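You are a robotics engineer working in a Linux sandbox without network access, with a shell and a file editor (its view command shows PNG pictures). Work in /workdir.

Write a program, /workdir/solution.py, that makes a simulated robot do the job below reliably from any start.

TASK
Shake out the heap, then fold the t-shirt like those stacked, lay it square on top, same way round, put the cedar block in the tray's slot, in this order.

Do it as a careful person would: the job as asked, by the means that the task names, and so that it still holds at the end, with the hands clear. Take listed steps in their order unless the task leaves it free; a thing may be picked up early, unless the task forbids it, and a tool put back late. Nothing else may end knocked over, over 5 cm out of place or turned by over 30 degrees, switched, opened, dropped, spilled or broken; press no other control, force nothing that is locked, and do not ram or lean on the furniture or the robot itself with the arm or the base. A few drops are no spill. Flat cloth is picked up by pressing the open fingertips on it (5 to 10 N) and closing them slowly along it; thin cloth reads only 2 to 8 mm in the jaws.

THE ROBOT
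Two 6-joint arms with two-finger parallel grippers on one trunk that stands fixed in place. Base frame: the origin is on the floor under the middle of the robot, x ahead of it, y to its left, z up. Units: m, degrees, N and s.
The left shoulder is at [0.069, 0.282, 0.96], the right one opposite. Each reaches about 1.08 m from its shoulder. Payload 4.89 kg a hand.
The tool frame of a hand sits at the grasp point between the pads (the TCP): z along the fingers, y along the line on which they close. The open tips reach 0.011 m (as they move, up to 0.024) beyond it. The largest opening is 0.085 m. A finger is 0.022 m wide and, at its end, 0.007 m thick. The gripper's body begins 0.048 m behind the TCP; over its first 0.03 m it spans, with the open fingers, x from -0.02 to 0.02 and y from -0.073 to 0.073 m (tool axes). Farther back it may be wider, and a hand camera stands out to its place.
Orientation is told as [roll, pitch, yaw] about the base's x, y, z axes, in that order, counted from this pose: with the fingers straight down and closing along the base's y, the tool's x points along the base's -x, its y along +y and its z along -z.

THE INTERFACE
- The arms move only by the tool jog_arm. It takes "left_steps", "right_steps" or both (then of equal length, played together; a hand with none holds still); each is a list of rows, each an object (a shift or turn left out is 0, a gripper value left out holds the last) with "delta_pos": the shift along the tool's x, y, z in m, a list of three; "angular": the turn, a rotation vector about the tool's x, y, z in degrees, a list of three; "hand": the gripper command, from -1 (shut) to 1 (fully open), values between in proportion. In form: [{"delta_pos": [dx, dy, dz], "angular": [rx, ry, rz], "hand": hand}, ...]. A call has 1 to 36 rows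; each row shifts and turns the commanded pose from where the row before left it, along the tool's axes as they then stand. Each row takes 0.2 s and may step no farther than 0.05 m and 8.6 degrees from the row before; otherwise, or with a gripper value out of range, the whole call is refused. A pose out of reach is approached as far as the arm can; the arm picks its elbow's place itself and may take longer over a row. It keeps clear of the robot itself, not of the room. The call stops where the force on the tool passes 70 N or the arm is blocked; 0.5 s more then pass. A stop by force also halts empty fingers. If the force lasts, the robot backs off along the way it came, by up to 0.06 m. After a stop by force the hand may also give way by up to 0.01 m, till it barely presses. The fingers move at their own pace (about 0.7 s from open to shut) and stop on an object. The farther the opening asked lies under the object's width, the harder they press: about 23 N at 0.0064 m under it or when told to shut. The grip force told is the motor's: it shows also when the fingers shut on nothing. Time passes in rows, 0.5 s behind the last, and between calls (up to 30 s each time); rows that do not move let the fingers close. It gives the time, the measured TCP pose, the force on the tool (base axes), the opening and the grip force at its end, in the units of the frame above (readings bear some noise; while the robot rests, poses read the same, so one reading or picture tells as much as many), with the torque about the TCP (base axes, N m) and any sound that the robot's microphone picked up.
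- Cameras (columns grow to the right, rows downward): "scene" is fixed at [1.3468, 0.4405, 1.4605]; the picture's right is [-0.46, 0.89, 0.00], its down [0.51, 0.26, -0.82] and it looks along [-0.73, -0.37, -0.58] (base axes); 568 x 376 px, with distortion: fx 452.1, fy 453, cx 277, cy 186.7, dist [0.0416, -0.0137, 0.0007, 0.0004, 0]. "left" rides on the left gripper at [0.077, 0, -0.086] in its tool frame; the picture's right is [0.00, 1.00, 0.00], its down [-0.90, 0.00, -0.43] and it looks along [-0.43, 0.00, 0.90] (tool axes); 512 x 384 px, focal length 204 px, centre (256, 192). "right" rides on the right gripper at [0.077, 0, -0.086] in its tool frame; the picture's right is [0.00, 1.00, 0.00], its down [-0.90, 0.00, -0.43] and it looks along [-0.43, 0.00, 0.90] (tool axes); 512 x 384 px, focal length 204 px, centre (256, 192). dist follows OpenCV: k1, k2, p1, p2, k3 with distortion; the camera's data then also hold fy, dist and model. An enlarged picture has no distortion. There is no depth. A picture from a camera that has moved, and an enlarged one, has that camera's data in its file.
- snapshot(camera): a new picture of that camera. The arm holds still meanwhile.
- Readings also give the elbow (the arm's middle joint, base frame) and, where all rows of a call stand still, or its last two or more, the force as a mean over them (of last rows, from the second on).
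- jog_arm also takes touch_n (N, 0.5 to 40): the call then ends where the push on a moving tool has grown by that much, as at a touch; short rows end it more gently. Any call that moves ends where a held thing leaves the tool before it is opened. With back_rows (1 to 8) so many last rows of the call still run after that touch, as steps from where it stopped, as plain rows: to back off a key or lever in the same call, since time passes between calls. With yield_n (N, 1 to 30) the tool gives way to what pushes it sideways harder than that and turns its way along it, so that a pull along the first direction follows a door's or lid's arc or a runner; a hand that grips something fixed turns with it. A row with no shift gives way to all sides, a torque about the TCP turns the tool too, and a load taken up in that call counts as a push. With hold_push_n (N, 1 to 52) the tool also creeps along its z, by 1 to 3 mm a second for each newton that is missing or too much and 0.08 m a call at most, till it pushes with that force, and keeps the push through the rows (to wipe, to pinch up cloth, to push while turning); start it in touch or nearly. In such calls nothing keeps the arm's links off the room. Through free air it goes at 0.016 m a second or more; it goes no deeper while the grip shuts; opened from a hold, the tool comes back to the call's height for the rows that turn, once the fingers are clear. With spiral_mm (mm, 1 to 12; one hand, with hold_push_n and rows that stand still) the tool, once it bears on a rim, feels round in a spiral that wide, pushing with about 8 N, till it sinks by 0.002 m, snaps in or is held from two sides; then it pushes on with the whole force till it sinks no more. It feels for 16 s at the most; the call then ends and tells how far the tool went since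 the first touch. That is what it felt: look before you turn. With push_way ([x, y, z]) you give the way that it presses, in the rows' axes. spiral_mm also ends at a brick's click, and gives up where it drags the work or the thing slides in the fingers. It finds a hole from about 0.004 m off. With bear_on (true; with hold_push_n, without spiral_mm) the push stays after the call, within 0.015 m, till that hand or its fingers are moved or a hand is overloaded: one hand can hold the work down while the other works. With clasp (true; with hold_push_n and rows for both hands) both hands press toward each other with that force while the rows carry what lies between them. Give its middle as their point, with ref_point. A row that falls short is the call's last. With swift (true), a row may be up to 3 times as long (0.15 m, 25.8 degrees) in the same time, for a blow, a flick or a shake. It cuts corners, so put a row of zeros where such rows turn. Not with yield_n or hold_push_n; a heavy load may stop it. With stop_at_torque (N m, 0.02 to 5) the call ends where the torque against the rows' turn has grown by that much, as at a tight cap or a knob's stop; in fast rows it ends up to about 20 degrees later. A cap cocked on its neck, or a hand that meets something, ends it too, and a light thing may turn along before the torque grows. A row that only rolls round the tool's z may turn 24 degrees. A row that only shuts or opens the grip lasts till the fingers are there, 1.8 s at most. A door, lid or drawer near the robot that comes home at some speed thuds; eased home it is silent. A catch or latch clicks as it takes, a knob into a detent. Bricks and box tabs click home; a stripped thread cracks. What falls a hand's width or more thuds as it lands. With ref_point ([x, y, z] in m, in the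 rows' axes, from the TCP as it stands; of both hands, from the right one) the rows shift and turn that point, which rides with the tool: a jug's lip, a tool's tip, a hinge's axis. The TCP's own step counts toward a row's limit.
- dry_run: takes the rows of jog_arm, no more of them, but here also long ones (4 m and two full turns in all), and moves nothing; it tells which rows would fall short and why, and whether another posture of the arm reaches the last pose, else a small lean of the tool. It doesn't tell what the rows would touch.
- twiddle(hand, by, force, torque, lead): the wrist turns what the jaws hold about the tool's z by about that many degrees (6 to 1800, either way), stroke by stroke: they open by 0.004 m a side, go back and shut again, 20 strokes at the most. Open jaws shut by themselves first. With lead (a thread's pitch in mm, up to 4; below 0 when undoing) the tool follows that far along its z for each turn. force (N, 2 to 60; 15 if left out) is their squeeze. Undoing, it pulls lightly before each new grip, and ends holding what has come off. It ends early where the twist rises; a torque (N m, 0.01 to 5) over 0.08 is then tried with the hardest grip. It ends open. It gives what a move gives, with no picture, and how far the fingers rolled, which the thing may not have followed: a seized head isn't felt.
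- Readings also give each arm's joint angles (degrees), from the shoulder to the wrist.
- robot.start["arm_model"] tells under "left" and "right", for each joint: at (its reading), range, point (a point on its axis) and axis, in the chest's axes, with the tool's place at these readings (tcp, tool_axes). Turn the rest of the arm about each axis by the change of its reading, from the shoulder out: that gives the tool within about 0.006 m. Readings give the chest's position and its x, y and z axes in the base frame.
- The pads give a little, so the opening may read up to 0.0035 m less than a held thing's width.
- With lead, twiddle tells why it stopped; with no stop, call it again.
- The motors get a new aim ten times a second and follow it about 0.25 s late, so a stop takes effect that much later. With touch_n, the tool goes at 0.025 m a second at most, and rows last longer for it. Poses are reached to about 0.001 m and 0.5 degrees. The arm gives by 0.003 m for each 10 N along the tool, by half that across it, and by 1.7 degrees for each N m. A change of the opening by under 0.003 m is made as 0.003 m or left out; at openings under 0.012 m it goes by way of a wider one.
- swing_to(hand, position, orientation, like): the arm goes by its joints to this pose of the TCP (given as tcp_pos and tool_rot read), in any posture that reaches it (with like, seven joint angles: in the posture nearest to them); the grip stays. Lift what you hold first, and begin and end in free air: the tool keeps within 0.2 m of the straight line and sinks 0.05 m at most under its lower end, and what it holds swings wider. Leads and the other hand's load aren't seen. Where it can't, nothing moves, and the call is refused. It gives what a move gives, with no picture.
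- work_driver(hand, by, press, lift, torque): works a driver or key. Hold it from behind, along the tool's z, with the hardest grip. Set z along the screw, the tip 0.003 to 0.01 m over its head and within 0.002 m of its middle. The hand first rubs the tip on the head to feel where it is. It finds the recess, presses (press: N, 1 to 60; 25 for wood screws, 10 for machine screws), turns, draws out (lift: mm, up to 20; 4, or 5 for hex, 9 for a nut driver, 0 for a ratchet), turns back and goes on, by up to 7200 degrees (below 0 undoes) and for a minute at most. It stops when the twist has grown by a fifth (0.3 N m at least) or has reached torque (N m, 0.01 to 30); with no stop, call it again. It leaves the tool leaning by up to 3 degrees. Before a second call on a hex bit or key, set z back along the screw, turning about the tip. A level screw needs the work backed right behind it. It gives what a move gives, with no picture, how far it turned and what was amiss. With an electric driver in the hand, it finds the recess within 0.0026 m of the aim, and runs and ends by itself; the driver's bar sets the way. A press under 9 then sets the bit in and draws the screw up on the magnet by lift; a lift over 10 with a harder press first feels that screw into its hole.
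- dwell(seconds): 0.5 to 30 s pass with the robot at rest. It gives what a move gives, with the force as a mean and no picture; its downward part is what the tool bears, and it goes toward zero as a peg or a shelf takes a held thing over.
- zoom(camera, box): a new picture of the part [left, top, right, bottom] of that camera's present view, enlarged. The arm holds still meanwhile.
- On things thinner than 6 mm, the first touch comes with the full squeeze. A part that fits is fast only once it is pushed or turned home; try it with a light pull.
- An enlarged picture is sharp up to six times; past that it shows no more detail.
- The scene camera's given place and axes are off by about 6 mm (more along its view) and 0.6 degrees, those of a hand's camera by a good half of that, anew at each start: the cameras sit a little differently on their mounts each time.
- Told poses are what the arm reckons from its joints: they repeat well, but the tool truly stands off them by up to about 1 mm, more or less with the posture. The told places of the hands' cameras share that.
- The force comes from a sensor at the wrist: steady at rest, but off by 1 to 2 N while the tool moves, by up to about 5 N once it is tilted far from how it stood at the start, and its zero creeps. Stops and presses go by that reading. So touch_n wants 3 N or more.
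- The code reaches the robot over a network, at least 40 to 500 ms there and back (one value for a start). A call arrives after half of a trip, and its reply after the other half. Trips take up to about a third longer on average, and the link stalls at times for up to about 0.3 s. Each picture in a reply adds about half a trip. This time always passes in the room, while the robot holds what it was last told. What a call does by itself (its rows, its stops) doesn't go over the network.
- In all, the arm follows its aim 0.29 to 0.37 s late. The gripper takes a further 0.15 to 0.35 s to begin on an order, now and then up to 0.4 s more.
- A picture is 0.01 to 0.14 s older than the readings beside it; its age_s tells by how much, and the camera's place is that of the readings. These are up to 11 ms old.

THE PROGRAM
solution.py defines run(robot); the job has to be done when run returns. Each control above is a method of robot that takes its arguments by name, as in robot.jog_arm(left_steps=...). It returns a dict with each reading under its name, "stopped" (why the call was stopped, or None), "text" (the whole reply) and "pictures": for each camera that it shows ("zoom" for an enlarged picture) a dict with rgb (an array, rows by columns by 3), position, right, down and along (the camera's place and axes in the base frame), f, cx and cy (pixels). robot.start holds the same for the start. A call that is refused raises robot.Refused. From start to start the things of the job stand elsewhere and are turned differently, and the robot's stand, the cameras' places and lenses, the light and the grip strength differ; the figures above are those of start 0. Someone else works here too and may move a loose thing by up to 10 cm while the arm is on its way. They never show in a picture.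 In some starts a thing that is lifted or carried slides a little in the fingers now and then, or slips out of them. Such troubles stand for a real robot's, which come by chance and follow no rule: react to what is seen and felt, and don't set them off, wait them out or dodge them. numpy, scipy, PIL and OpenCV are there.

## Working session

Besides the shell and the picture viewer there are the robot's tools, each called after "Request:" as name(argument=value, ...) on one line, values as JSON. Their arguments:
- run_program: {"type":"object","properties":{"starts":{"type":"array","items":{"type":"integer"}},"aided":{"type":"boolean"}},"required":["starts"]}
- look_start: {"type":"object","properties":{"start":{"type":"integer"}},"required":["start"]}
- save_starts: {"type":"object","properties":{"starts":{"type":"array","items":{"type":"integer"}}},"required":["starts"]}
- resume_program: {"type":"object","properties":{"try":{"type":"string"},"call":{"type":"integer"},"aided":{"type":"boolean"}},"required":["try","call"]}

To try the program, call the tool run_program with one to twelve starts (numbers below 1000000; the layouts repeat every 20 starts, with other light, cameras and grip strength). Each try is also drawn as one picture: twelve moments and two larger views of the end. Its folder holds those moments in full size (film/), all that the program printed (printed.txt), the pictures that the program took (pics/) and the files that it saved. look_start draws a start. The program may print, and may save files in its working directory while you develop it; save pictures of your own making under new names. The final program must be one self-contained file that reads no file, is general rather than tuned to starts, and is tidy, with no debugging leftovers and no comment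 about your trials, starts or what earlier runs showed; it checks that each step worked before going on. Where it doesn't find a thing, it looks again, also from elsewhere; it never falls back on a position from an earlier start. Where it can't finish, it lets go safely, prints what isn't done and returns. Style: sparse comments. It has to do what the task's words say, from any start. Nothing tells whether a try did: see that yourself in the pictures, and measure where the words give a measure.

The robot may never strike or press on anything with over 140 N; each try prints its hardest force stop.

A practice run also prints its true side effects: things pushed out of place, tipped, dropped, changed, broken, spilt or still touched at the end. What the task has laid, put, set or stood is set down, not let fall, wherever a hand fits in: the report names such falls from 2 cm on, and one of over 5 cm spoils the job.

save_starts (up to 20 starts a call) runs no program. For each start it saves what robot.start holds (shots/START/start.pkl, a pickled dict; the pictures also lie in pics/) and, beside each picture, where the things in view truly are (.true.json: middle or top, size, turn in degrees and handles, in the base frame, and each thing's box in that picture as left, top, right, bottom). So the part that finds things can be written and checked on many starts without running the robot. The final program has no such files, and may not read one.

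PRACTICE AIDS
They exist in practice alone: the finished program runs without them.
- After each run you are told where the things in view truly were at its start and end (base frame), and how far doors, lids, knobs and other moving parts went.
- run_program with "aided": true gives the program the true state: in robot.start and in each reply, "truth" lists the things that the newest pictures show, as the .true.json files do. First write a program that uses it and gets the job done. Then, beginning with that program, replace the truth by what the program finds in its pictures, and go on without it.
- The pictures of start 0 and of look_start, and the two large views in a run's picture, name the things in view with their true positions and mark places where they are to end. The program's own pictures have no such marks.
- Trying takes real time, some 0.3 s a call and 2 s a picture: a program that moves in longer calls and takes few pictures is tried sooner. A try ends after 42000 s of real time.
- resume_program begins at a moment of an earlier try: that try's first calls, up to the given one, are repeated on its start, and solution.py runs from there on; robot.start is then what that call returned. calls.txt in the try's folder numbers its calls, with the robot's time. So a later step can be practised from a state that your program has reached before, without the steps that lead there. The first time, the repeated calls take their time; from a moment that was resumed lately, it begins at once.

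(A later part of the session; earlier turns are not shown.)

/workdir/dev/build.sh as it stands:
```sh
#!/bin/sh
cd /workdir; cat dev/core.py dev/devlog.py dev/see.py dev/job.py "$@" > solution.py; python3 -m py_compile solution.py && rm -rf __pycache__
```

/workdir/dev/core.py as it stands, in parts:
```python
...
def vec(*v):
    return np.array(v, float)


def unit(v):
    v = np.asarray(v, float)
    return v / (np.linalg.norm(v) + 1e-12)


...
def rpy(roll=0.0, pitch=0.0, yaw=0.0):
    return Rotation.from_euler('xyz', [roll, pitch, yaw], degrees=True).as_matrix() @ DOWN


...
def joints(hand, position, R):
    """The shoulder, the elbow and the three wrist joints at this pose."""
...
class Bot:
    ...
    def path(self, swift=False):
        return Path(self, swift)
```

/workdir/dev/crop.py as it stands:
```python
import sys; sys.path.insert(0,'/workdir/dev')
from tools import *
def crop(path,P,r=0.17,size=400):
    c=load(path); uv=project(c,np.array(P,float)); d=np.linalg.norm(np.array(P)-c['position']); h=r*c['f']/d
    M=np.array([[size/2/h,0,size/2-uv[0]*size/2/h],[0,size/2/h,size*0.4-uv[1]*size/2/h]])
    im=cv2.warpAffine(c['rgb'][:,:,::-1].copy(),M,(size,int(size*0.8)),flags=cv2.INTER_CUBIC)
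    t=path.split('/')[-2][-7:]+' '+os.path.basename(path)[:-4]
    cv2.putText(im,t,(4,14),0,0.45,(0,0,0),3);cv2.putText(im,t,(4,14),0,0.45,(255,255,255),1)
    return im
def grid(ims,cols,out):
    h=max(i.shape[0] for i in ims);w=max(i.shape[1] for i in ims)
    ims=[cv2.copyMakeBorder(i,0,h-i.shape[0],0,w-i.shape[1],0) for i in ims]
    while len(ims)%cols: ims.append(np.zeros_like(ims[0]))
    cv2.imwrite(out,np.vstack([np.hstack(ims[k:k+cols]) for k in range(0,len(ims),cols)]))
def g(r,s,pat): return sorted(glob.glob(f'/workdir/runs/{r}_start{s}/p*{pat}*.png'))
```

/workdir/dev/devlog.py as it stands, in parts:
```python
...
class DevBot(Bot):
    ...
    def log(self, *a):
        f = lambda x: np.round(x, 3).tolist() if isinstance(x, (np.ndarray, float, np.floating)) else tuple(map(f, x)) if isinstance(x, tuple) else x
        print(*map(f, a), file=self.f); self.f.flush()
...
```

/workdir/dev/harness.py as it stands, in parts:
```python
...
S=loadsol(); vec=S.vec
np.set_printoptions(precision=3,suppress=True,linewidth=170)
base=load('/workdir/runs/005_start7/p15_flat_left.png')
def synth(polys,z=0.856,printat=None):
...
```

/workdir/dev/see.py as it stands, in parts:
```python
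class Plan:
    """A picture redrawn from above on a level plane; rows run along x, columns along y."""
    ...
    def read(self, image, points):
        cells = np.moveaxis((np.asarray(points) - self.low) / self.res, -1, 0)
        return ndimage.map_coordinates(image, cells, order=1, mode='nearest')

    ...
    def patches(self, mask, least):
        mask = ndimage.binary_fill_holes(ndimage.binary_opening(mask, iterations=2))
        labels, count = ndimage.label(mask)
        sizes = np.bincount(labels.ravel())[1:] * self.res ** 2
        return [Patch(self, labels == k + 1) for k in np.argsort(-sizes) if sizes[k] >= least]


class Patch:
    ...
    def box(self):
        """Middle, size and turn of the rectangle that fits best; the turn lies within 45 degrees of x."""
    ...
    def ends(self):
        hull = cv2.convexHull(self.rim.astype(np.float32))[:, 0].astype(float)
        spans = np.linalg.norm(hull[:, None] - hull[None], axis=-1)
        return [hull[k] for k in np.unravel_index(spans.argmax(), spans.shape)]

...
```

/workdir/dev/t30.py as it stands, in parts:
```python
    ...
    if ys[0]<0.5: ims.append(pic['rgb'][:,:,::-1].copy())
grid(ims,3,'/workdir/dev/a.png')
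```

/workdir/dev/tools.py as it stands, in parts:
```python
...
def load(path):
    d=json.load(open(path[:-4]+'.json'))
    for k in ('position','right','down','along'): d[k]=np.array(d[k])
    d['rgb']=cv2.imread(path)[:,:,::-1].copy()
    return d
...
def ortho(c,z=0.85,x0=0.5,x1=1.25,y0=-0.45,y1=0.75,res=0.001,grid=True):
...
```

```bash
cd /workdir/dev; sed -n 1,16p ../runs/016_start35/log.txt | cut -c1-170; echo; tail -22 /tmp/rp/017_29_same_solution.txt; tail -12 ../runs/017_start29/log.txt | cut -c1-200; cat ../runs/017_start29/printed.txt | tail -5; echo; cat /tmp/rp/017_22_dark_solution.txt
```

```text
#1 jog_arm n=3 t=1.7 real=8  {'swift': True} | l [0.72, 0.12, 1.25] [0, -5, -5] F[0.3, -0.2, 0.1] g0.0852 | r [0.6, -0.25, 1.18] [0, -10, 20] F[-0.4, 0.9, -0.2] g0.0852
   #2 pic p01_look_left
   #3 pic p02_look_right
#4 jog_arm n=3 t=3.4 real=5  {'swift': True} | l [0.751, 0.351, 1.239] [0, 0, 0] F[0.7, 0.3, -0.1] g0.0852
   #5 pic p03_look_left
#6 jog_arm n=6 t=5.4 real=8  {'swift': True} | l [0.66, 0.2, 0.889] [0, 0, 0] F[0.2, -0.3, 0.1] g0.0200
#7 jog_arm n=10 t=7.0 real=7 stopped in row 5 (left hand): the force on the tool changed  {'touch_n': 4} | l [0.66, 0.199, 0.874] [0, 0, 0] F[0.1, -0.1, 1.3] g0.0200
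#8 jog_arm n=2 t=8.0 real=4   | l [0.66, 0.2, 0.954] [0, 0, 0] F[0.4, -0.1, -0.4] g0.0200
#9 jog_arm n=4 t=10.3 real=8  {'swift': True} | l [0.802, 0.477, 1.151] [0, 0, 0] F[0.1, 0.5, 0.1] g0.0852
   #10 pic p04_look_left
#11 jog_arm n=4 t=13.3 real=12  {'swift': True} | l [0.78, 0.536, 0.994] [0, 0, 0] F[0.0, 0.2, 0.0] g0.0200
#12 jog_arm n=20 t=16.4 real=13 stopped in row 13 (left hand): the force on the tool changed {'touch_n': 4} | l [0.781, 0.535, 0.943] [0, 0, 0] F[0.3, 0.5, -0.1] g0.0200
#13 jog_arm n=2 t=17.4 real=7   | l [0.781, 0.535, 1.022] [0, 0, 0] F[0.1, 0.3, -0.1] g0.0200
#14 jog_arm n=2 t=19.1 real=5  {'swift': True} | l [0.802, 0.484, 1.15] [0, 0, 0] F[0.0, 0.4, 0.2] g0.0852
   #15 pic p05_look_left
survey 0.85 0.61 [0.14900000393390656, -0.6019999980926514] [-0.31700000166893005, -0.0689999982714653] ([0.782, 0.535], -9.0) 0.919 [0.191, 0.175] ([0.763, 0.39], -9.5)

FOLD held right [0.002, -0.001, -0.0] 0.009
FOLD held right [-0.006, -0.003, -0.002] 0.005
FOLD held right [-0.008, -0.005, -0.004] 0.003
FOLD sides [[-0.008, -0.003, -0.01, -0.009, -0.017, -0.022], [-0.008, -0.007, -0.004, -0.007, -0.011, -0.022]]
FOLD cross [0.187, 0.167] 0.917 1.293
  slot [0.781 0.401] 0.0 0.35
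TRAY [-0.04, -0.201] ([0.781, 0.401], 0.0)
  slot [0.741 0.205] 0.0 0.37
TRAY [-0.0, -0.005] ([0.741, 0.205], 0.0)
STACKED [0.36, 0.48, 0.471, 0.25, 0.175]
  slot [0.741 0.203] 0.0 0.38
  slot [0.778 0.403] -1.0 0.35
  block ([0.706, -0.236], -3.0)
  block ([0.703, -0.248], -3.0)
  block ([0.745, 0.051], 0.0)
  slot [0.781 0.403] -1.0 0.32
  block ([0.744, 0.049], 0.0)
  block None
  block ([0.791, 0.427], 0.0)
  slot [0.781 0.403] -1.0 0.34
  block None
DESYNC wanted look_left, log has []
#139 jog_arm n=1 t=273.4 real=7   | l [0.744, 0.049, 0.871] [0, 0, 90] F[0.1, 0.5, 1.3] g0.0701
#140 jog_arm n=16 t=277.5 real=20   | l [0.78, 0.403, 0.902] [0, 0, 89] F[-0.6, -0.3, -1.2] g0.0701
#141 jog_arm n=7 t=279.7 real=14 stopped in row 7 (left hand): the force on the tool changed  {'touch_n': 3.5} | l [0.781, 0.402, 0.879] [0, 0, 89] F[-0.9, 0.3, -0.1] g0.0701
#142 jog_arm n=4 t=281.8 real=12   | l [0.78, 0.402, 1.019] [0, 0, 89] F[-0.2, 0.0, 0.6] g0.0853
#143 jog_arm n=6 t=283.9 real=8  {'swift': True} | l [0.721, 0.12, 1.25] [0, -5, -5] F[-0.7, 0.5, -0.3] g0.0853 | r [0.6, -0.25, 1.181] [0, -10, 20] F[-0.8, -0.2, 0.2] g0.0853
   #144 pic p53_look_left
   #145 pic p54_look_right
#146 jog_arm n=4 t=287.2 real=9  {'swift': True} | l [0.8, 0.422, 1.149] [0, 0, 0] F[-0.6, 0.7, 0.4] g0.0853
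   #147 pic p55_look_left
#148 jog_arm n=1 t=289.0 real=5  {'swift': True} | l [0.81, 0.427, 1.072] [0, 0, 0] F[-1.1, 0.7, 0.5] g0.0853
   #149 pic p56_look_left
#150 jog_arm n=4 t=291.9 real=10  {'swift': True} | l [0.72, 0.12, 1.249] [0, -5, -5] F[-1.0, 0.0, -0.3] g0.0853 | r [0.601, -0.249, 1.179] [0, -10, 20] F[-0.5, -0.2, 0.8] g0.0853
Done: the t-shirt is on the pile and the cedar block in the slot.

Stopped, as the heap and the pile are not both in sight. Not done: looking over the table; shaking out, folding and stacking the t-shirt; sliding the tray back; putting the cedar block in the slot; taking the hands away.
```

```bash
cd /workdir/dev; grep -c "block None" /tmp/rp/*_solution.txt | grep -v ":0" | sed 's/.*rp.//; s/_solution.txt//' | tr '\n' ' '; cat > t31.py <<'E'
from harness import *
from crop import grid,g
ims=[]
for f in ('017_start29/p53_look_left','017_start29/p56_look_left','017_start28/p59_look_left','016_start35/p46_look_left'):
    if not os.path.exists('/workdir/runs/'+f+'.png'): continue
    pic=load('/workdir/runs/'+f+'.png'); plan=S.Plan(pic,0.867)
    mask=(plan.tint[...,0]>0.18)&(np.abs(plan.tint[...,1])<0.2)&plan.seen
    print(f,[(p.box(),round(p.area,5),p.tint) for p in plan.patches(mask,0.0012)])
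    sl=np.s_[110:280,440:560]
    ims+=[cv2.resize(x,None,fx=2,fy=2,interpolation=0) for x in (ortho(pic,0.867,0.62,0.96,0.28,0.52,0.002,False)[::-1,::-1].copy(), np.dstack([mask*255,np.clip(128+plan.tint[...,1]*400,0,255),np.clip(plan.tint[...,0]*500,0,255)]).astype(np.uint8)[sl])]
    pts=np.array([(0.78,y) for y in np.arange(0.37,0.46,0.005)])
    print(np.round(plan.read(plan.tint[...,0],pts),2)); print(np.round(plan.read(plan.tint[...,1],pts),2))
grid(ims,6,'/workdir/dev/a.png')
E
python t31.py
```

```text
017_29_cool:2 017_29_dark:1 017_29_glare:2 017_29_same:2 017_29_warm:2 017_29_white:2 017_start29/p53_look_left [((array([0.791, 0.406]), array([0.06 , 0.029]), np.float64(-2.5)), 0.00122, array([ 0.378, -0.042], dtype=float32))]
[0.13 0.11 0.17 0.44 0.46 0.37 0.38 0.41 0.45 0.46 0.36 0.24 0.2  0.16 0.11 0.12 0.12 0.14 0.1 ]
[-0.11 -0.1  -0.1  -0.24 -0.17 -0.01 -0.   -0.03 -0.06 -0.1  -0.06 -0.12 -0.29 -0.25 -0.1  -0.14 -0.14 -0.13 -0.1 ]
017_start29/p56_look_left [((array([0.784, 0.401]), array([0.066, 0.028]), np.float64(-3.5)), 0.00125, array([ 0.363, -0.016], dtype=float32))]
[0.13 0.08 0.09 0.17 0.34 0.37 0.38 0.38 0.38 0.34 0.17 0.1  0.08 0.11 0.13 0.13 0.1  0.11 0.11]
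[-0.16 -0.06 -0.07 -0.05 -0.01 -0.02 -0.02 -0.03 -0.02  0.02 -0.03 -0.07 -0.07 -0.11 -0.11 -0.09 -0.08 -0.09 -0.09]
017_start28/p59_look_left [((array([0.752, 0.371]), array([0.073, 0.036]), np.float64(-6.0)), 0.00249, array([ 0.362, -0.02 ], dtype=float32))]
[ 0.34  0.36  0.35  0.17  0.06  0.07  0.11  0.1   0.1   0.09  0.1   0.09  0.03 -0.24 -0.34 -0.36 -0.38 -0.04  0.13]
[ 0.01  0.01  0.01 -0.02 -0.06 -0.04 -0.08 -0.09 -0.07 -0.04 -0.03 -0.05  0.09  0.42  0.44  0.02 -0.13 -0.37 -0.69]
016_start35/p46_look_left [((array([ 0.706, -0.239]), array([0.069, 0.045]), np.float64(4.5)), 0.00296, array([ 0.342, -0.019], dtype=float32))]
[ 0.    0.    0.    0.01  0.03  0.04  0.04  0.04  0.04  0.15  0.15  0.05  0.09  0.09  0.07  0.07 -0.06 -0.29 -0.31]
[-0.02 -0.03 -0.04 -0.05 -0.05 -0.05 -0.05 -0.05 -0.04 -0.26 -0.24 -0.07 -0.11 -0.06 -0.08 -0.05  0.22  0.49  0.53]
```

View /workdir/dev/a.png

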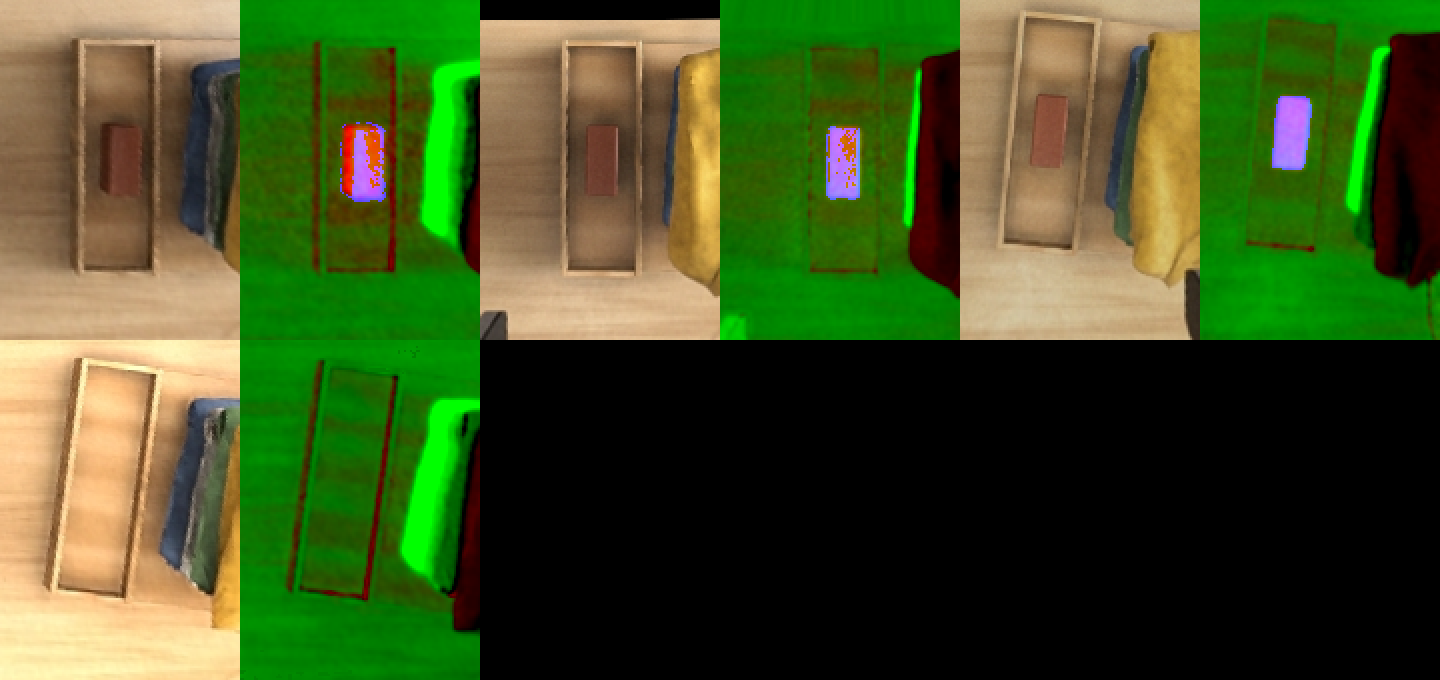

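```bash
cd /workdir/dev; sed -i 's/(np.abs(plan.tint\[..., 1\]) < 0.2) \& plan.seen$/(np.abs(plan.tint[..., 1]) < 0.2) \& plan.pictured/' see.py; grep -n "plan.pictured$" see.py; sh build.sh
python - <<'E'
import glob,re,numpy as np
np.set_printoptions(precision=0,suppress=True,linewidth=200)
for d in sorted(glob.glob('/workdir/runs/01[67]*')):
    L=open(d+'/log.txt').read().split('\n')
    c=[l for l in L if l.startswith('FOLD cross')]; s=[l for l in L if l.startswith('STACKED')]; sd=[l for l in L if l.startswith('FOLD sides')]
    if not s: continue
    n=lambda l:np.array([float(x) for x in re.findall(r'-?\d+\.\d+',l)])*1000
    v=n(s[-1]); print(d[-11:],'sides',n(sd[-1]).reshape(2,6).sum(0),'cross',n(c[-1])[:2],'low',v[:2],'high',v[2:4],'size',v[2:4]-v[:2],'ext',v[4:8],'chest',v[8:10])
E
grep -h survey /tmp/rp/*_{warm,glare,white}_solution.txt | sed 's/.*) \(0.9[0-9]*\) \(\[[^]]*\]\).*/\2/' | tr '\n' ' '
echo; for s in 30 25; do grep -E "^(STATE|TROUBLE)" ../runs/017_start$s/log.txt | cut -c1-190; echo; done; cat v4.py
```

```text
311:    mask = (plan.tint[..., 0] > 0.18) & (np.abs(plan.tint[..., 1]) < 0.2) & plan.pictured
016_start31 sides [ -9.  -9. -13. -11. -19. -31.] cross [187. 176.] low [-92. -89.] high [103.  95.] size [195. 184.] ext [-94. -94. 112. 102.] chest [9. 2.]
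016_start32 sides [-15. -16. -20. -21. -29. -42.] cross [185. 179.] low [-94. -89.] high [95. 89.] size [189. 178.] ext [-96. -93. 105.  94.] chest [15. 11.]
016_start33 sides [-14. -16. -22. -26. -34. -40.] cross [188. 162.] low [-97. -86.] high [83. 74.] size [180. 160.] ext [-98. -89.  90.  78.] chest [12.  3.]
016_start34 sides [-11. -17. -18. -23. -35. -46.] cross [184. 168.] low [-95. -83.] high [87. 87.] size [182. 170.] ext [-97. -91.  99.  89.] chest [16.  3.]
016_start35 sides [-11. -11. -17. -19. -28. -37.] cross [186. 166.] low [-78. -77.] high [96. 88.] size [174. 165.] ext [-81. -81. 102.  95.] chest [34.  5.]
016_start37 sides [-14. -15. -18. -18. -21. -30.] cross [193. 170.] low [-97. -85.] high [85. 87.] size [182. 172.] ext [-101.  -93.   93.   94.] chest [12.  4.]
017_start20 sides [ -9. -11. -15. -11. -15. -27.] cross [186. 176.] low [-95. -92.] high [97. 91.] size [192. 183.] ext [-99. -97. 106.  98.] chest [ 6. -7.]
017_start21 sides [-26. -25. -25. -25. -31. -38.] cross [183. 165.] low [-93. -77.] high [88. 85.] size [181. 162.] ext [-96. -80.  98.  91.] chest [17.  4.]
017_start23 sides [-20. -17. -19. -21. -36. -43.] cross [180. 165.] low [-88. -94.] high [98. 82.] size [186. 176.] ext [-91. -99. 106.  91.] chest [16.  4.]
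017_start25 sides [-17. -18. -20. -21. -28. -32.] cross [185. 167.] low [-93. -89.] high [90. 84.] size [183. 173.] ext [-97. -93. 103.  91.] chest [ 5. -5.]
017_start26 sides [-11.  -7. -13. -16. -26. -34.] cross [189. 176.] low [-99. -89.] high [86. 87.] size [185. 176.] ext [-101.  -93.   94.   89.] chest [2. 9.]
017_start27 sides [-14. -14. -20. -17. -24. -40.] cross [184. 166.] low [-98. -79.] high [84. 87.] size [182. 166.] ext [-101.  -81.   96.   94.] chest [13. -1.]
017_start28 sides [-19. -19. -21. -24. -34. -52.] cross [184. 158.] low [-99. -82.] high [85. 77.] size [184. 159.] ext [-102.  -84.   98.   82.] chest [7. 9.]
017_start29 sides [-16. -10. -14. -15. -28. -44.] cross [188. 167.] low [-94. -87.] high [90. 81.] size [184. 168.] ext [-96. -89.  98.  85.] chest [10.  2.]
017_start36 sides [-13. -19. -19. -17. -17. -23.] cross [183. 170.] low [-90. -82.] high [93. 89.] size [183. 171.] ext [-92. -86. 101.  95.] chest [21. -0.]
017_start38 sides [-10. -12. -16. -16. -26. -38.] cross [187. 181.] low [-100.  -98.] high [88. 87.] size [188. 185.] ext [-104. -104.  100.   90.] chest [ 9. 10.]
[0.198, 0.182] [0.198, 0.182] [0.196, 0.176] [0.198, 0.18] [0.199, 0.183] [0.201, 0.184] [0.196, 0.18] [0.197, 0.18] [0.196, 0.18] [0.198, 0.181] [0.198, 0.18] [0.197, 0.178] [0.196, 0.177] [0.196, 0.179] [0.2, 0.183] [0.198, 0.181] [0.2, 0.179] [0.196, 0.172] [0.196, 0.18] [0.199, 0.183] [0.201, 0.184] [0.196, 0.18] [0.195, 0.179] [0.198, 0.178] [0.198, 0.181] [0.198, 0.18] [0.194, 0.168] [0.196, 0.172] [0.195, 0.179] [0.199, 0.183] [0.198, 0.182] [0.198, 0.181] [0.196, 0.174] [0.198, 0.18] [0.199, 0.183] [0.2, 0.184] [0.196, 0.18] [0.196, 0.18] [0.196, 0.179] [0.197, 0.181] [0.197, 0.18] [0.197, 0.175] [0.196, 0.174] [0.195, 0.179] [0.2, 0.183] 
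STATE misfit 32.671 area 0.021 flat True origin [1.137, 0.165] d [-0.996, -0.085] front True sh False hem False off [0.25, 0.11, 0.135, 0.293] False
STATE misfit 21.741 area 0.038 flat False origin [0.556, 0.302] d [0.352, -0.936] front False sh False hem False off [0.105, 0.022, 0.043, 0.134] False
STATE misfit 8.039 area 0.064 flat False origin [0.433, -0.085] d [0.743, 0.669] front True sh False hem False off [0.011, 0.033, 0.077, 0.009] False
STATE misfit 3.659 area 0.081 flat False origin [0.508, 0.066] d [0.999, -0.044] front True sh False hem True off [0.093, 0.005, 0.001, 0.007] False
TROUBLE a hand got no good hold of the cloth
STATE misfit 10.0 area 0.071 flat True origin [0.779, 0.326] d [0.038, -0.999] front True sh False hem True off [0.112, 0.007, 0.013, 0.141] False
TROUBLE a hand got no good hold of the cloth
STATE misfit 10.0 area 0.068 flat True origin [0.531, 0.1] d [1.0, 0.0] front True sh False hem True off [0.134, 0.005, 0.017, 0.159] False
STATE misfit 20.703 area 0.044 flat False origin [0.82, 0.234] d [-0.707, -0.707] front True sh False hem False off [0.148, 0.03, 0.017, 0.098] False
STATE misfit 10.0 area 0.077 flat True origin [1.0, 0.043] d [-0.999, 0.038] front False sh False hem True off [0.089, 0.007, 0.012, 0.134] False
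STATE misfit 10.37 area 0.105 flat True origin [0.598, 0.093] d [0.994, -0.107] front True sh True hem True off [0.003, 0.01, 0.002, 0.076] False
STATE misfit 6.071 area 0.102 flat False origin [0.598, 0.027] d [1.0, 0.029] front False sh True hem True off [0.002, 0.002, 0.013, 0.099] False
STATE misfit 9.279 area 0.107 flat True origin [0.6, 0.035] d [0.998, 0.068] front False sh True hem True off [0.002, 0.007, 0.005, 0.065] True

STATE misfit 32.294 area 0.021 flat True origin [0.689, -0.242] d [0.234, 0.972] front True sh False hem False off [0.267, 0.114, 0.131, 0.278] False
STATE misfit 3.751 area 0.076 flat False origin [0.462, 0.03] d [0.999, 0.043] front True sh False hem True off [0.095, 0.012, 0.007, 0.015] False
STATE misfit 9.678 area 0.104 flat False origin [0.586, 0.036] d [1.0, 0.016] front False sh False hem True off [0.003, 0.002, 0.005, 0.051] False
TROUBLE a hand got no good hold of the cloth
STATE misfit 10.339 area 0.103 flat False origin [0.588, 0.016] d [0.997, 0.081] front False sh False hem True off [0.012, 0.013, 0.011, 0.083] False
TROUBLE a hand got no good hold of the cloth
STATE misfit 10.011 area 0.103 flat False origin [0.587, 0.03] d [0.999, 0.041] front False sh False hem True off [0.005, 0.011, 0.009, 0.071] False
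STATE misfit 6.023 area 0.067 flat False origin [0.517, 0.21] d [0.585, -0.811] front True sh False hem True off [0.025, 0.009, 0.042, 0.011] False
STATE misfit 9.013 area 0.106 flat True origin [0.589, 0.02] d [0.997, 0.071] front True sh True hem True off [0.006, 0.005, 0.003, 0.068] False
STATE misfit 6.106 area 0.11 flat True origin [0.597, 0.024] d [0.999, 0.044] front False sh True hem True off [0.005, 0.003, 0.003, 0.065] True

from crop import *
import sys
rows=[]
for a in sys.argv[1:]:
    r,s=a.split(':'); ims=[]
    for f in g(r,s,'state_z')[1:9]:
        im=ortho(load(f),0.857,0.56,1.04,-0.24,0.34,0.0024); t=f'{s} '+os.path.basename(f)[:3]
        cv2.putText(im,t,(34,28),0,0.45,(0,0,0),3);cv2.putText(im,t,(34,28),0,0.45,(255,255,255),1); ims.append(im)
    rows+=ims+[np.zeros((10,10,3),np.uint8)]*(8-len(ims))
grid(rows,8,'a.png')
```

```bash
cd /workdir/dev; for s in 30 25; do grep -B3 -A0 "^TROUBLE" ../runs/017_start$s/log.txt | cut -c1-230; echo; done; python - <<'E'
from crop import *
ims=[]
for s,ks in (('30',(1,2,3,4,5,6,7,8,9,10)),('25',(1,2,3,4,5))):
    fs=sorted(g('017',s,'state_z'),key=lambda f:int(os.path.basename(f).split('_')[0][1:]))
    for k in ks:
        f=fs[k]; im=ortho(load(f),0.857,0.56,1.04,-0.24,0.34,0.0018); t=f'{s} #{k}'
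        cv2.putText(im,t,(34,28),0,0.55,(0,0,0),3);cv2.putText(im,t,(34,28),0,0.55,(255,255,255),1); ims.append(im)
grid(ims,5,'/workdir/dev/a.png')
E
```

```text
#67 jog_arm n=13 t=181.0 real=18  {'swift': True} | l [0.663, -0.065, 0.883] [0, -10, 0] F[0.3, -0.1, 2.0] g0.0341 | r [0.898, -0.055, 0.882] [0, 10, -180] F[0.0, -0.3, 0.3] g0.0335
#68 jog_arm n=9 t=183.6 real=52   | l [0.663, -0.049, 0.881] [0, -10, 0] F[0.3, -2.1, 7.8] g0.0000 | r [0.898, -0.039, 0.877] [0, 10, -180] F[-0.1, -1.9, 2.6] g0.0032
#69 jog_arm n=6 t=185.5 real=32   | l [0.664, -0.065, 0.976] [0, -10, 0] F[0.4, 0.1, 0.0] g0.0345 | r [0.897, -0.056, 0.973] [0, 10, -180] F[0.8, -0.6, -0.7] g0.0335
TROUBLE a hand got no good hold of the cloth
--
#86 jog_arm n=13 t=212.0 real=18  {'swift': True} | l [0.662, -0.064, 0.882] [0, -10, 0] F[0.2, -0.1, 0.7] g0.0341 | r [0.898, -0.052, 0.882] [0, 10, -180] F[0.2, -0.6, 0.5] g0.0341
#87 jog_arm n=9 t=214.6 real=51   | l [0.662, -0.049, 0.879] [0, -10, 0] F[0.0, -2.0, 7.5] g0.0000 | r [0.898, -0.036, 0.877] [0, 10, -180] F[-0.2, -2.0, 3.8] g0.0036
#88 jog_arm n=6 t=216.7 real=31   | l [0.662, -0.065, 0.975] [0, -10, 0] F[0.2, 0.3, 0.0] g0.0341 | r [0.897, -0.052, 0.974] [0, 10, -180] F[0.0, -0.4, -0.2] g0.0341
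TROUBLE a hand got no good hold of the cloth

#51 jog_arm n=8 t=119.5 real=16  {'swift': True} | l [0.955, 0.177, 0.881] [0, -25, -74] F[-0.4, 0.2, 1.2] g0.0340 | r [0.953, -0.096, 0.879] [1, -30, 76] F[0.6, 1.3, 3.5] g0.0336
#52 jog_arm n=9 t=122.2 real=61   | l [0.939, 0.173, 0.878] [0, -25, -74] F[1.2, 0.8, 6.2] g0.0032 | r [0.936, -0.092, 0.879] [0, -30, 76] F[-0.1, 1.1, 2.4] g0.0000
#53 jog_arm n=6 t=124.2 real=34   | l [0.956, 0.177, 0.973] [0, -25, -74] F[-0.3, 0.2, 0.5] g0.0340 | r [0.953, -0.096, 0.976] [0, -30, 76] F[0.3, 1.7, 2.5] g0.0345
TROUBLE a hand got no good hold of the cloth
--
#61 jog_arm n=6 t=137.8 real=35   | l [0.95, 0.176, 0.975] [0, -25, -85] F[-0.4, 0.5, 0.2] g0.0340 | r [0.958, -0.092, 0.979] [0, -35, 80] F[0.2, 1.7, 3.1] g0.0340
     ! hardest press of base, trunk or arm so far: 35 N
     ! stops so far: 1
TROUBLE a hand got no good hold of the cloth
```

View /workdir/dev/a.png

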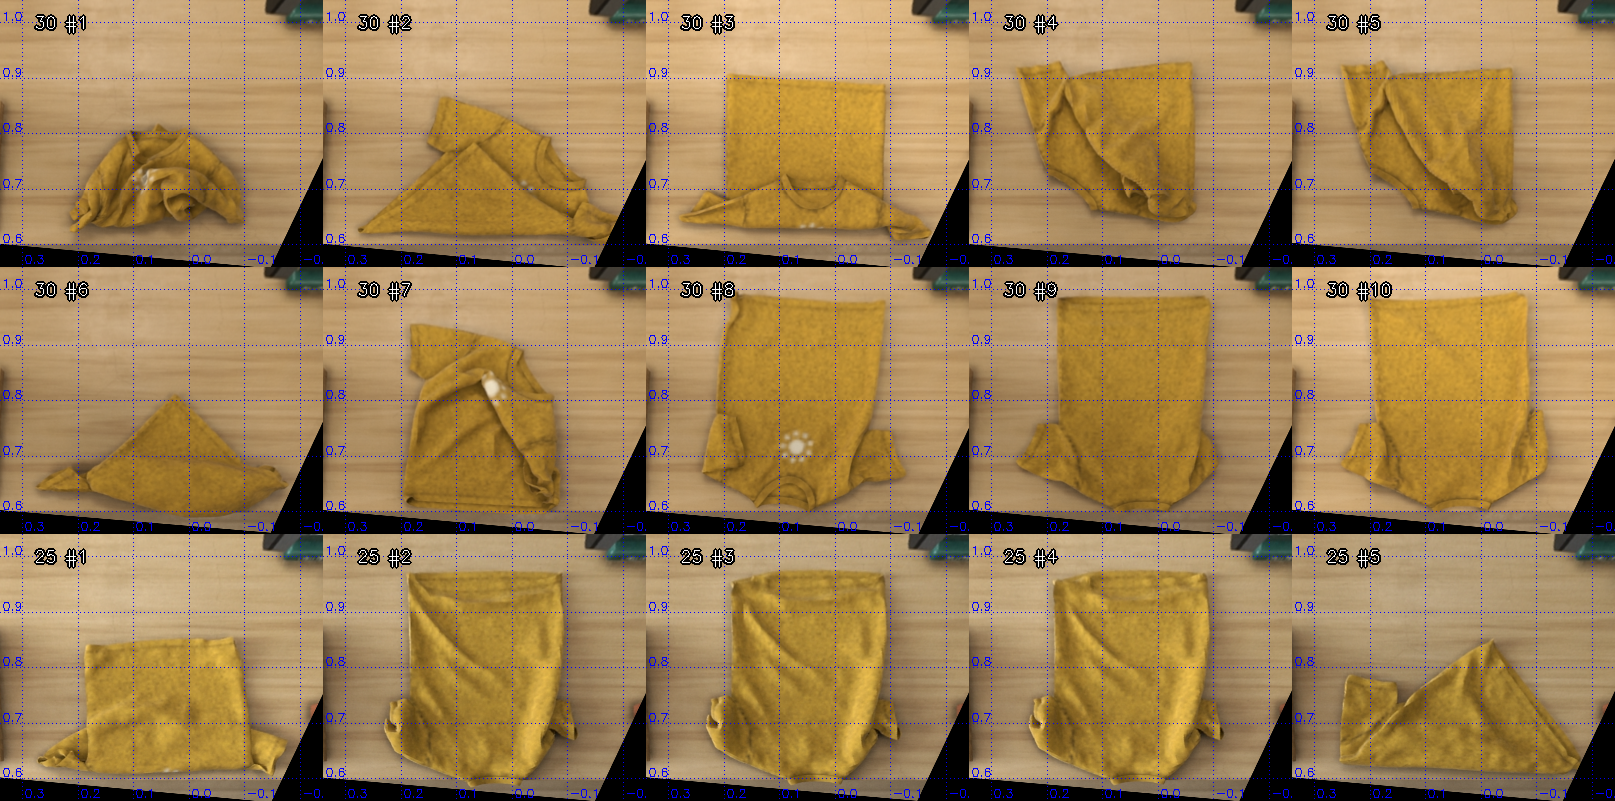

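```bash
cd /workdir/dev; grep -n -A12 "^#53 " ../runs/017_start25/log.txt | grep -v pic | cut -c1-420; grep -n -A12 "^#59 " ../runs/017_start25/log.txt | head -14 | cut -c1-420;  echo; grep -H "hardest press" ../runs/0*/log.txt | sed 's/.*runs.//; s/.log.txt.*far//' | uniq | tr '\n' ' '; echo; grep -E "^ *(59|60|61)\b" ../runs/017_start25/calls.txt | cut -c1-300; python - <<'E'
import json
T={}
for c in ('scene','left','right'):
    for t in json.load(open(f'/workdir/shots/5/pics/000_{c}.true.json'))['things']: T[t['name']]=t
for k,t in T.items():
    p=t.get('middle') or t.get('top')
    if p and -0.5<p[1]<0.4: print(k,p,t.get('size'),t.get('turn'))
E
```

```text
57:#53 jog_arm n=6 t=124.2 real=34   | l [0.956, 0.177, 0.973] [0, -25, -74] F[-0.3, 0.2, 0.5] g0.0340 | r [0.953, -0.096, 0.976] [0, -30, 76] F[0.3, 1.7, 2.5] g0.0345
58-TROUBLE a hand got no good hold of the cloth
59-#54 jog_arm n=4 t=126.9 real=9 stopped in row 4 (right hand): the arm was blocked (hand on   | l [0.957, 0.177, 0.992] [0, -25, -74] F[-0.4, 0.0, 1.0] g0.0499 | r [0.944, -0.097, 0.985] [0, -30, 76] F[1.0, 1.6, 3.3] g0.0504
60-     ! left hand out of reach, approached as far as the arm can: row 4 (row 4: joint 3 at its end (1 is at the shoulder); short by 0.02 m and 0.0 degrees)
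61-     ! right hand out of reach, approached as far as the arm can: row 4 (row 4: joint 3 at its end (1 is at the shoulder); short by 0.036 m and 0.0 degrees)
62-     ! the right wrist leant on something, up to 56 N
63-     ! hardest press of base, trunk or arm so far: 35 N
64-     ! stops so far: 1
65-     ! stopped in row 4 (right hand): the arm was blocked (hand on something outside); the commanded pose is now the measured one
66-#55 jog_arm n=4 t=129.2 real=8  {'swift': True} | l [0.72, 0.12, 1.249] [0, -5, -5] F[0.0, -0.2, -0.3] g0.0851 | r [0.6, -0.25, 1.179] [0, -10, 20] F[0.7, -0.1, 1.5] g0.0851
67-     ! hardest press of base, trunk or arm so far: 35 N
68-     ! stops so far: 1
73:#59 jog_arm n=8 t=133.0 real=14  {'swift': True} | l [0.949, 0.177, 0.882] [0, -25, -85] F[-0.3, 0.5, 0.9] g0.0345 | r [0.958, -0.092, 0.881] [0, -35, 80] F[0.3, 1.2, 3.8] g0.0336
74-     ! hardest press of base, trunk or arm so far: 35 N
75-     ! stops so far: 1
76-#60 jog_arm n=9 t=135.7 real=65   | l [0.933, 0.176, 0.878] [0, -25, -85] F[0.7, 0.7, 3.5] g0.0044 | r [0.941, -0.089, 0.88] [0, -35, 80] F[-0.2, 1.1, 2.9] g0.0000
77-     ! hardest press of base, trunk or arm so far: 35 N
78-     ! stops so far: 1
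79-#61 jog_arm n=6 t=137.8 real=35   | l [0.95, 0.176, 0.975] [0, -25, -85] F[-0.4, 0.5, 0.2] g0.0340 | r [0.958, -0.092, 0.979] [0, -35, 80] F[0.2, 1.7, 3.1] g0.0340
80-     ! hardest press of base, trunk or arm so far: 35 N
81-     ! stops so far: 1
82-TROUBLE a hand got no good hold of the cloth
83-#62 jog_arm n=4 t=140.6 real=9 stopped in row 4 (right hand): the arm was blocked (hand on   | l [0.949, 0.177, 0.987] [0, -25, -85] F[-0.1, 0.6, 0.0] g0.0504 | r [0.948, -0.096, 0.998] [0, -35, 80] F[0.4, 1.8, 3.0] g0.0499
84-     ! left hand out of reach, approached as far as the arm can: row 3 (row 3: joint 3 at its end (1 is at the shoulder); short by 0.024 m and 0.0 degrees)
85-     ! the right wrist leant on something, up to 24 N

017_start25: 35 N 
59 133.0 s jog_arm
60 135.7 s jog_arm
61 137.8 s jog_arm
tray's slot [0.752, 0.385, 0.858] [0.068, 0.224] None
```

```bash
cd /workdir/dev; grep -H -E "leant|blocked|out of reach" ../runs/01[3-7]*/log.txt | sed 's/.*runs.//; s/.log.txt//' | cut -c1-210; cat ../runs/017_start25/printed.txt | cut -c1-400; python - <<'E'
from crop import *
ims=[cv2.imread(f) for f in [g('017',25,'ahead')[0], g('017',25,'look_right')[0], '/workdir/shots/1005/pics/000_scene.png','/workdir/shots/1006/pics/000_scene.png','/workdir/shots/1/pics/000_scene.png','/workdir/shots/4/pics/000_scene.png']]
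grid(ims,3,'/workdir/dev/a.png')
E
```

```text
013_start7:     ! right hand out of reach, approached as far as the arm can: row 5 (row 5: the arm would meet the other arm; short by 0.032 m and 1.0 degrees)
013_start7:     ! right hand out of reach, approached as far as the arm can: row 5 (row 5: the arm would meet the other arm; short by 0.027 m and 1.0 degrees)
013_start7:     ! right hand out of reach, approached as far as the arm can: row 5 (row 5: the arm would meet the other arm; short by 0.03 m and 1.0 degrees)
013_start7:#67 jog_arm n=4 t=123.5 real=2 stopped in row 1 (left hand): the arm was blocked (arm near  {'swift': True} | l [0.71, -0.115, 1.05] [0, -35, 0] F[0.8, -0.8, -1.7] g0.0673 | r [0.932, -0.095, 1.052] 
013_start7:     ! left hand out of reach, approached as far as the arm can: row 1 (row 1: the arm would meet the other arm; short by 0.068 m and 7.0 degrees)
013_start7:     ! right hand out of reach, approached as far as the arm can: row 1 (row 1: the arm would meet the other arm; short by 0.086 m and 4.0 degrees)
013_start7:     ! stopped in row 1 (left hand): the arm was blocked (arm near the other arm); the commanded pose is now the measured one
014_start9:     ! left hand out of reach, approached as far as the arm can: row 8 (row 8: the arm would meet the other arm; short by 0.078 m and 5.0 degrees)
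014_start9:     ! left hand out of reach, approached as far as the arm can: row 9 (row 9: the arm would meet the other arm; short by 0.102 m and 8.0 degrees)
014_start9:     ! left hand out of reach, approached as far as the arm can: row 1 (row 1: the arm would meet the other arm; short by 0.04 m and 4.0 degrees)
014_start9:     ! right hand out of reach, approached as far as the arm can: row 1 (row 1: the arm would meet the other arm; short by 0.056 m and 2.0 degrees)
014_start9:#67 jog_arm n=4 t=153.6 real=5 stopped in row 1 (left hand): the arm was blocked (arm near  {'swift': True} | l [0.701, -0.078, 1.124] [1, -29, 0] F[-0.4, 0.5, 0.4] g0.0850 | r [0.906, -0.104, 1.05] 
014_start9:     ! left hand out of reach, approached as far as the arm can: row 1 (row 1: the arm would meet the other arm; short by 0.049 m and 5.0 degrees)
014_start9:     ! right hand out of reach, approached as far as the arm can: row 1 (row 1: the arm would meet the other arm; short by 0.081 m and 3.0 degrees)
014_start9:     ! stopped in row 1 (left hand): the arm was blocked (arm near the other arm); the commanded pose is now the measured one
017_start25:#54 jog_arm n=4 t=126.9 real=9 stopped in row 4 (right hand): the arm was blocked (hand on   | l [0.957, 0.177, 0.992] [0, -25, -74] F[-0.4, 0.0, 1.0] g0.0499 | r [0.944, -0.097, 0.985] [0, -30, 76]
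017_start25:     ! left hand out of reach, approached as far as the arm can: row 4 (row 4: joint 3 at its end (1 is at the shoulder); short by 0.02 m and 0.0 degrees)
017_start25:     ! right hand out of reach, approached as far as the arm can: row 4 (row 4: joint 3 at its end (1 is at the shoulder); short by 0.036 m and 0.0 degrees)
017_start25:     ! the right wrist leant on something, up to 56 N
017_start25:     ! stopped in row 4 (right hand): the arm was blocked (hand on something outside); the commanded pose is now the measured one
017_start25:#62 jog_arm n=4 t=140.6 real=9 stopped in row 4 (right hand): the arm was blocked (hand on   | l [0.949, 0.177, 0.987] [0, -25, -85] F[-0.1, 0.6, 0.0] g0.0504 | r [0.948, -0.096, 0.998] [0, -35, 80]
017_start25:     ! left hand out of reach, approached as far as the arm can: row 3 (row 3: joint 3 at its end (1 is at the shoulder); short by 0.024 m and 0.0 degrees)
017_start25:     ! the right wrist leant on something, up to 24 N
017_start25:     ! stopped in row 4 (right hand): the arm was blocked (hand on something outside); the commanded pose is now the measured one
017_start25:     ! left hand out of reach, approached as far as the arm can: row 1 (row 1: the arm would meet the other arm; short by 0.028 m and 2.0 degrees)
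017_start30:     ! right hand out of reach, approached as far as the arm can: row 4 (row 4: joint 3 at its end (1 is at the shoulder); short by 0.02 m and 0.0 degrees)
017_start30:     ! right hand out of reach, approached as far as the arm can: row 4 (row 4: joint 3 at its end (1 is at the shoulder); short by 0.027 m and 0.0 degrees)
Spreading the t-shirt again: a hand got no good hold of the cloth
Spreading the t-shirt again: a hand got no good hold of the cloth
Gripping again: a hand got no good hold of the cloth
Done: the t-shirt is on the pile and the cedar block in the slot.
```

View /workdir/dev/a.png

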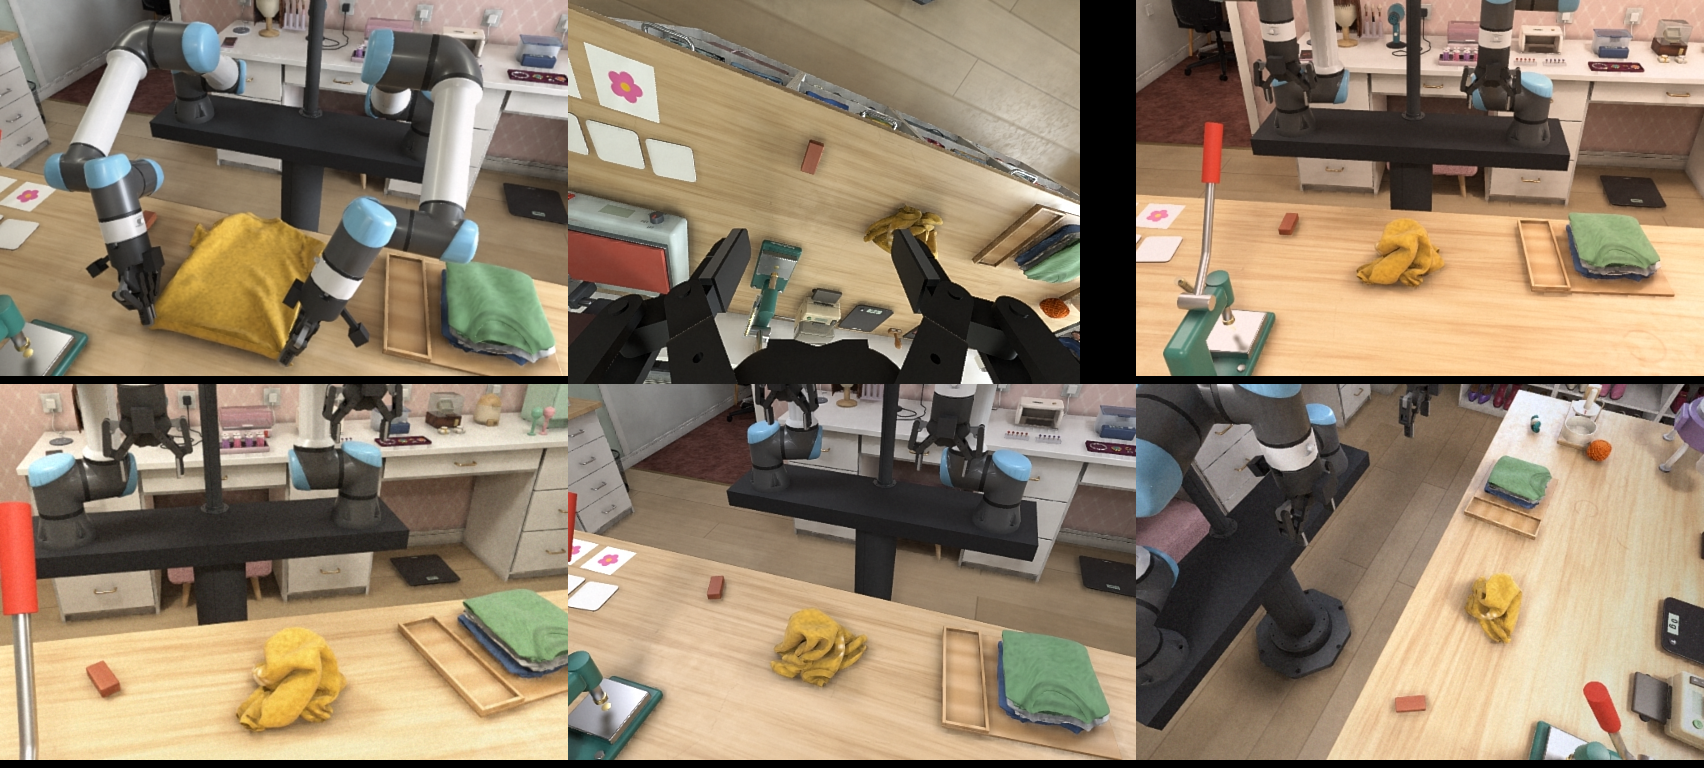

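```bash
cd /workdir/dev; cat > t32.py <<'E'
from harness import *
import pickle
rays=[]
for s in list(range(20))+list(range(1000,1060)):
    pic=pickle.load(open(f'/workdir/shots/{s}/start.pkl','rb'))['pictures']['scene']
    rgb=pic['rgb'].astype(float); m=(rgb[...,0]>150)&(rgb[...,0]>2.6*rgb[...,1])&(rgb[...,0]>2.6*rgb[...,2])
    n,lab,st,cen=cv2.connectedComponentsWithStats(m.astype(np.uint8))
    for k in range(1,n):
        x,y,w,h,a=st[k]
        if a>400 and h>1.3*w and x>2 and y>2 and x+w<566 and y+h<374:
            ys,xs=np.nonzero(lab==k); ends=[]
            for sel in (ys<y+5,ys>y+h-6):
                uv=np.array([[[xs[sel].mean(),ys[sel].mean()]]]); K=np.array([[pic['f'],0,pic['cx']],[0,pic.get('fy',pic['f']),pic['cy']],[0,0,1]])
                p=cv2.undistortPoints(uv,K,np.array(pic['dist']))[0,0]
                ends.append(S.unit(p[0]*np.array(pic['right'])+p[1]*np.array(pic['down'])+np.array(pic['along'])))
            rays.append((s,np.array(pic['position']),ends))
for e in (0,1):
    use=rays
    for it in range(3):
        A=sum(np.eye(3)-np.outer(r[2][e],r[2][e]) for r in use); b=sum((np.eye(3)-np.outer(r[2][e],r[2][e]))@r[1] for r in use); P=np.linalg.solve(A,b)
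        res=[np.linalg.norm(np.cross(P-r[1],r[2][e])) for r in rays]; use=[r for r,x in zip(rays,res) if x<max(0.03,np.median(res)*2)]
    print(P,len(use),len(rays),np.round(res,3))
for nm,p,R in (('stop1',vec(0.944,-0.097,0.985),S.rpy(0,-30,76)),('stop2',vec(0.948,-0.096,0.998),S.rpy(0,-35,80)),('nostop',vec(0.958,-0.092,0.979),S.rpy(0,-35,80))):
    print(nm,np.array(S.joints('right',p,R))[1:].round(3).tolist())
E
python t32.py
```

```text
[ 0.964 -0.225  1.264] 37 37 [0.002 0.013 0.007 0.007 0.009 0.001 0.003 0.02  0.001 0.005 0.002 0.009 0.014 0.004 0.01  0.005 0.003 0.006 0.006 0.01  0.004 0.004 0.006 0.009 0.003 0.012 0.018 0.004
 0.012 0.012 0.014 0.005 0.005 0.008 0.004 0.002 0.006]
[ 1.018 -0.232  1.184] 37 37 [0.004 0.008 0.015 0.003 0.014 0.008 0.008 0.011 0.009 0.012 0.007 0.003 0.006 0.009 0.006 0.002 0.009 0.005 0.005 0.01  0.004 0.002 0.002 0.005 0.005 0.003 0.011 0.005
 0.009 0.009 0.014 0.005 0.001 0.003 0.005 0.004 0.002]
stop1 [[0.439, -0.385, 1.149], [0.828, -0.35, 1.176], [0.817, -0.223, 1.176], [0.915, -0.214, 1.195]]
stop2 [[0.446, -0.393, 1.137], [0.834, -0.366, 1.18], [0.826, -0.24, 1.18], [0.924, -0.233, 1.196]]
nostop [[0.457, -0.391, 1.108], [0.845, -0.363, 1.16], [0.836, -0.236, 1.16], [0.934, -0.229, 1.177]]
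```

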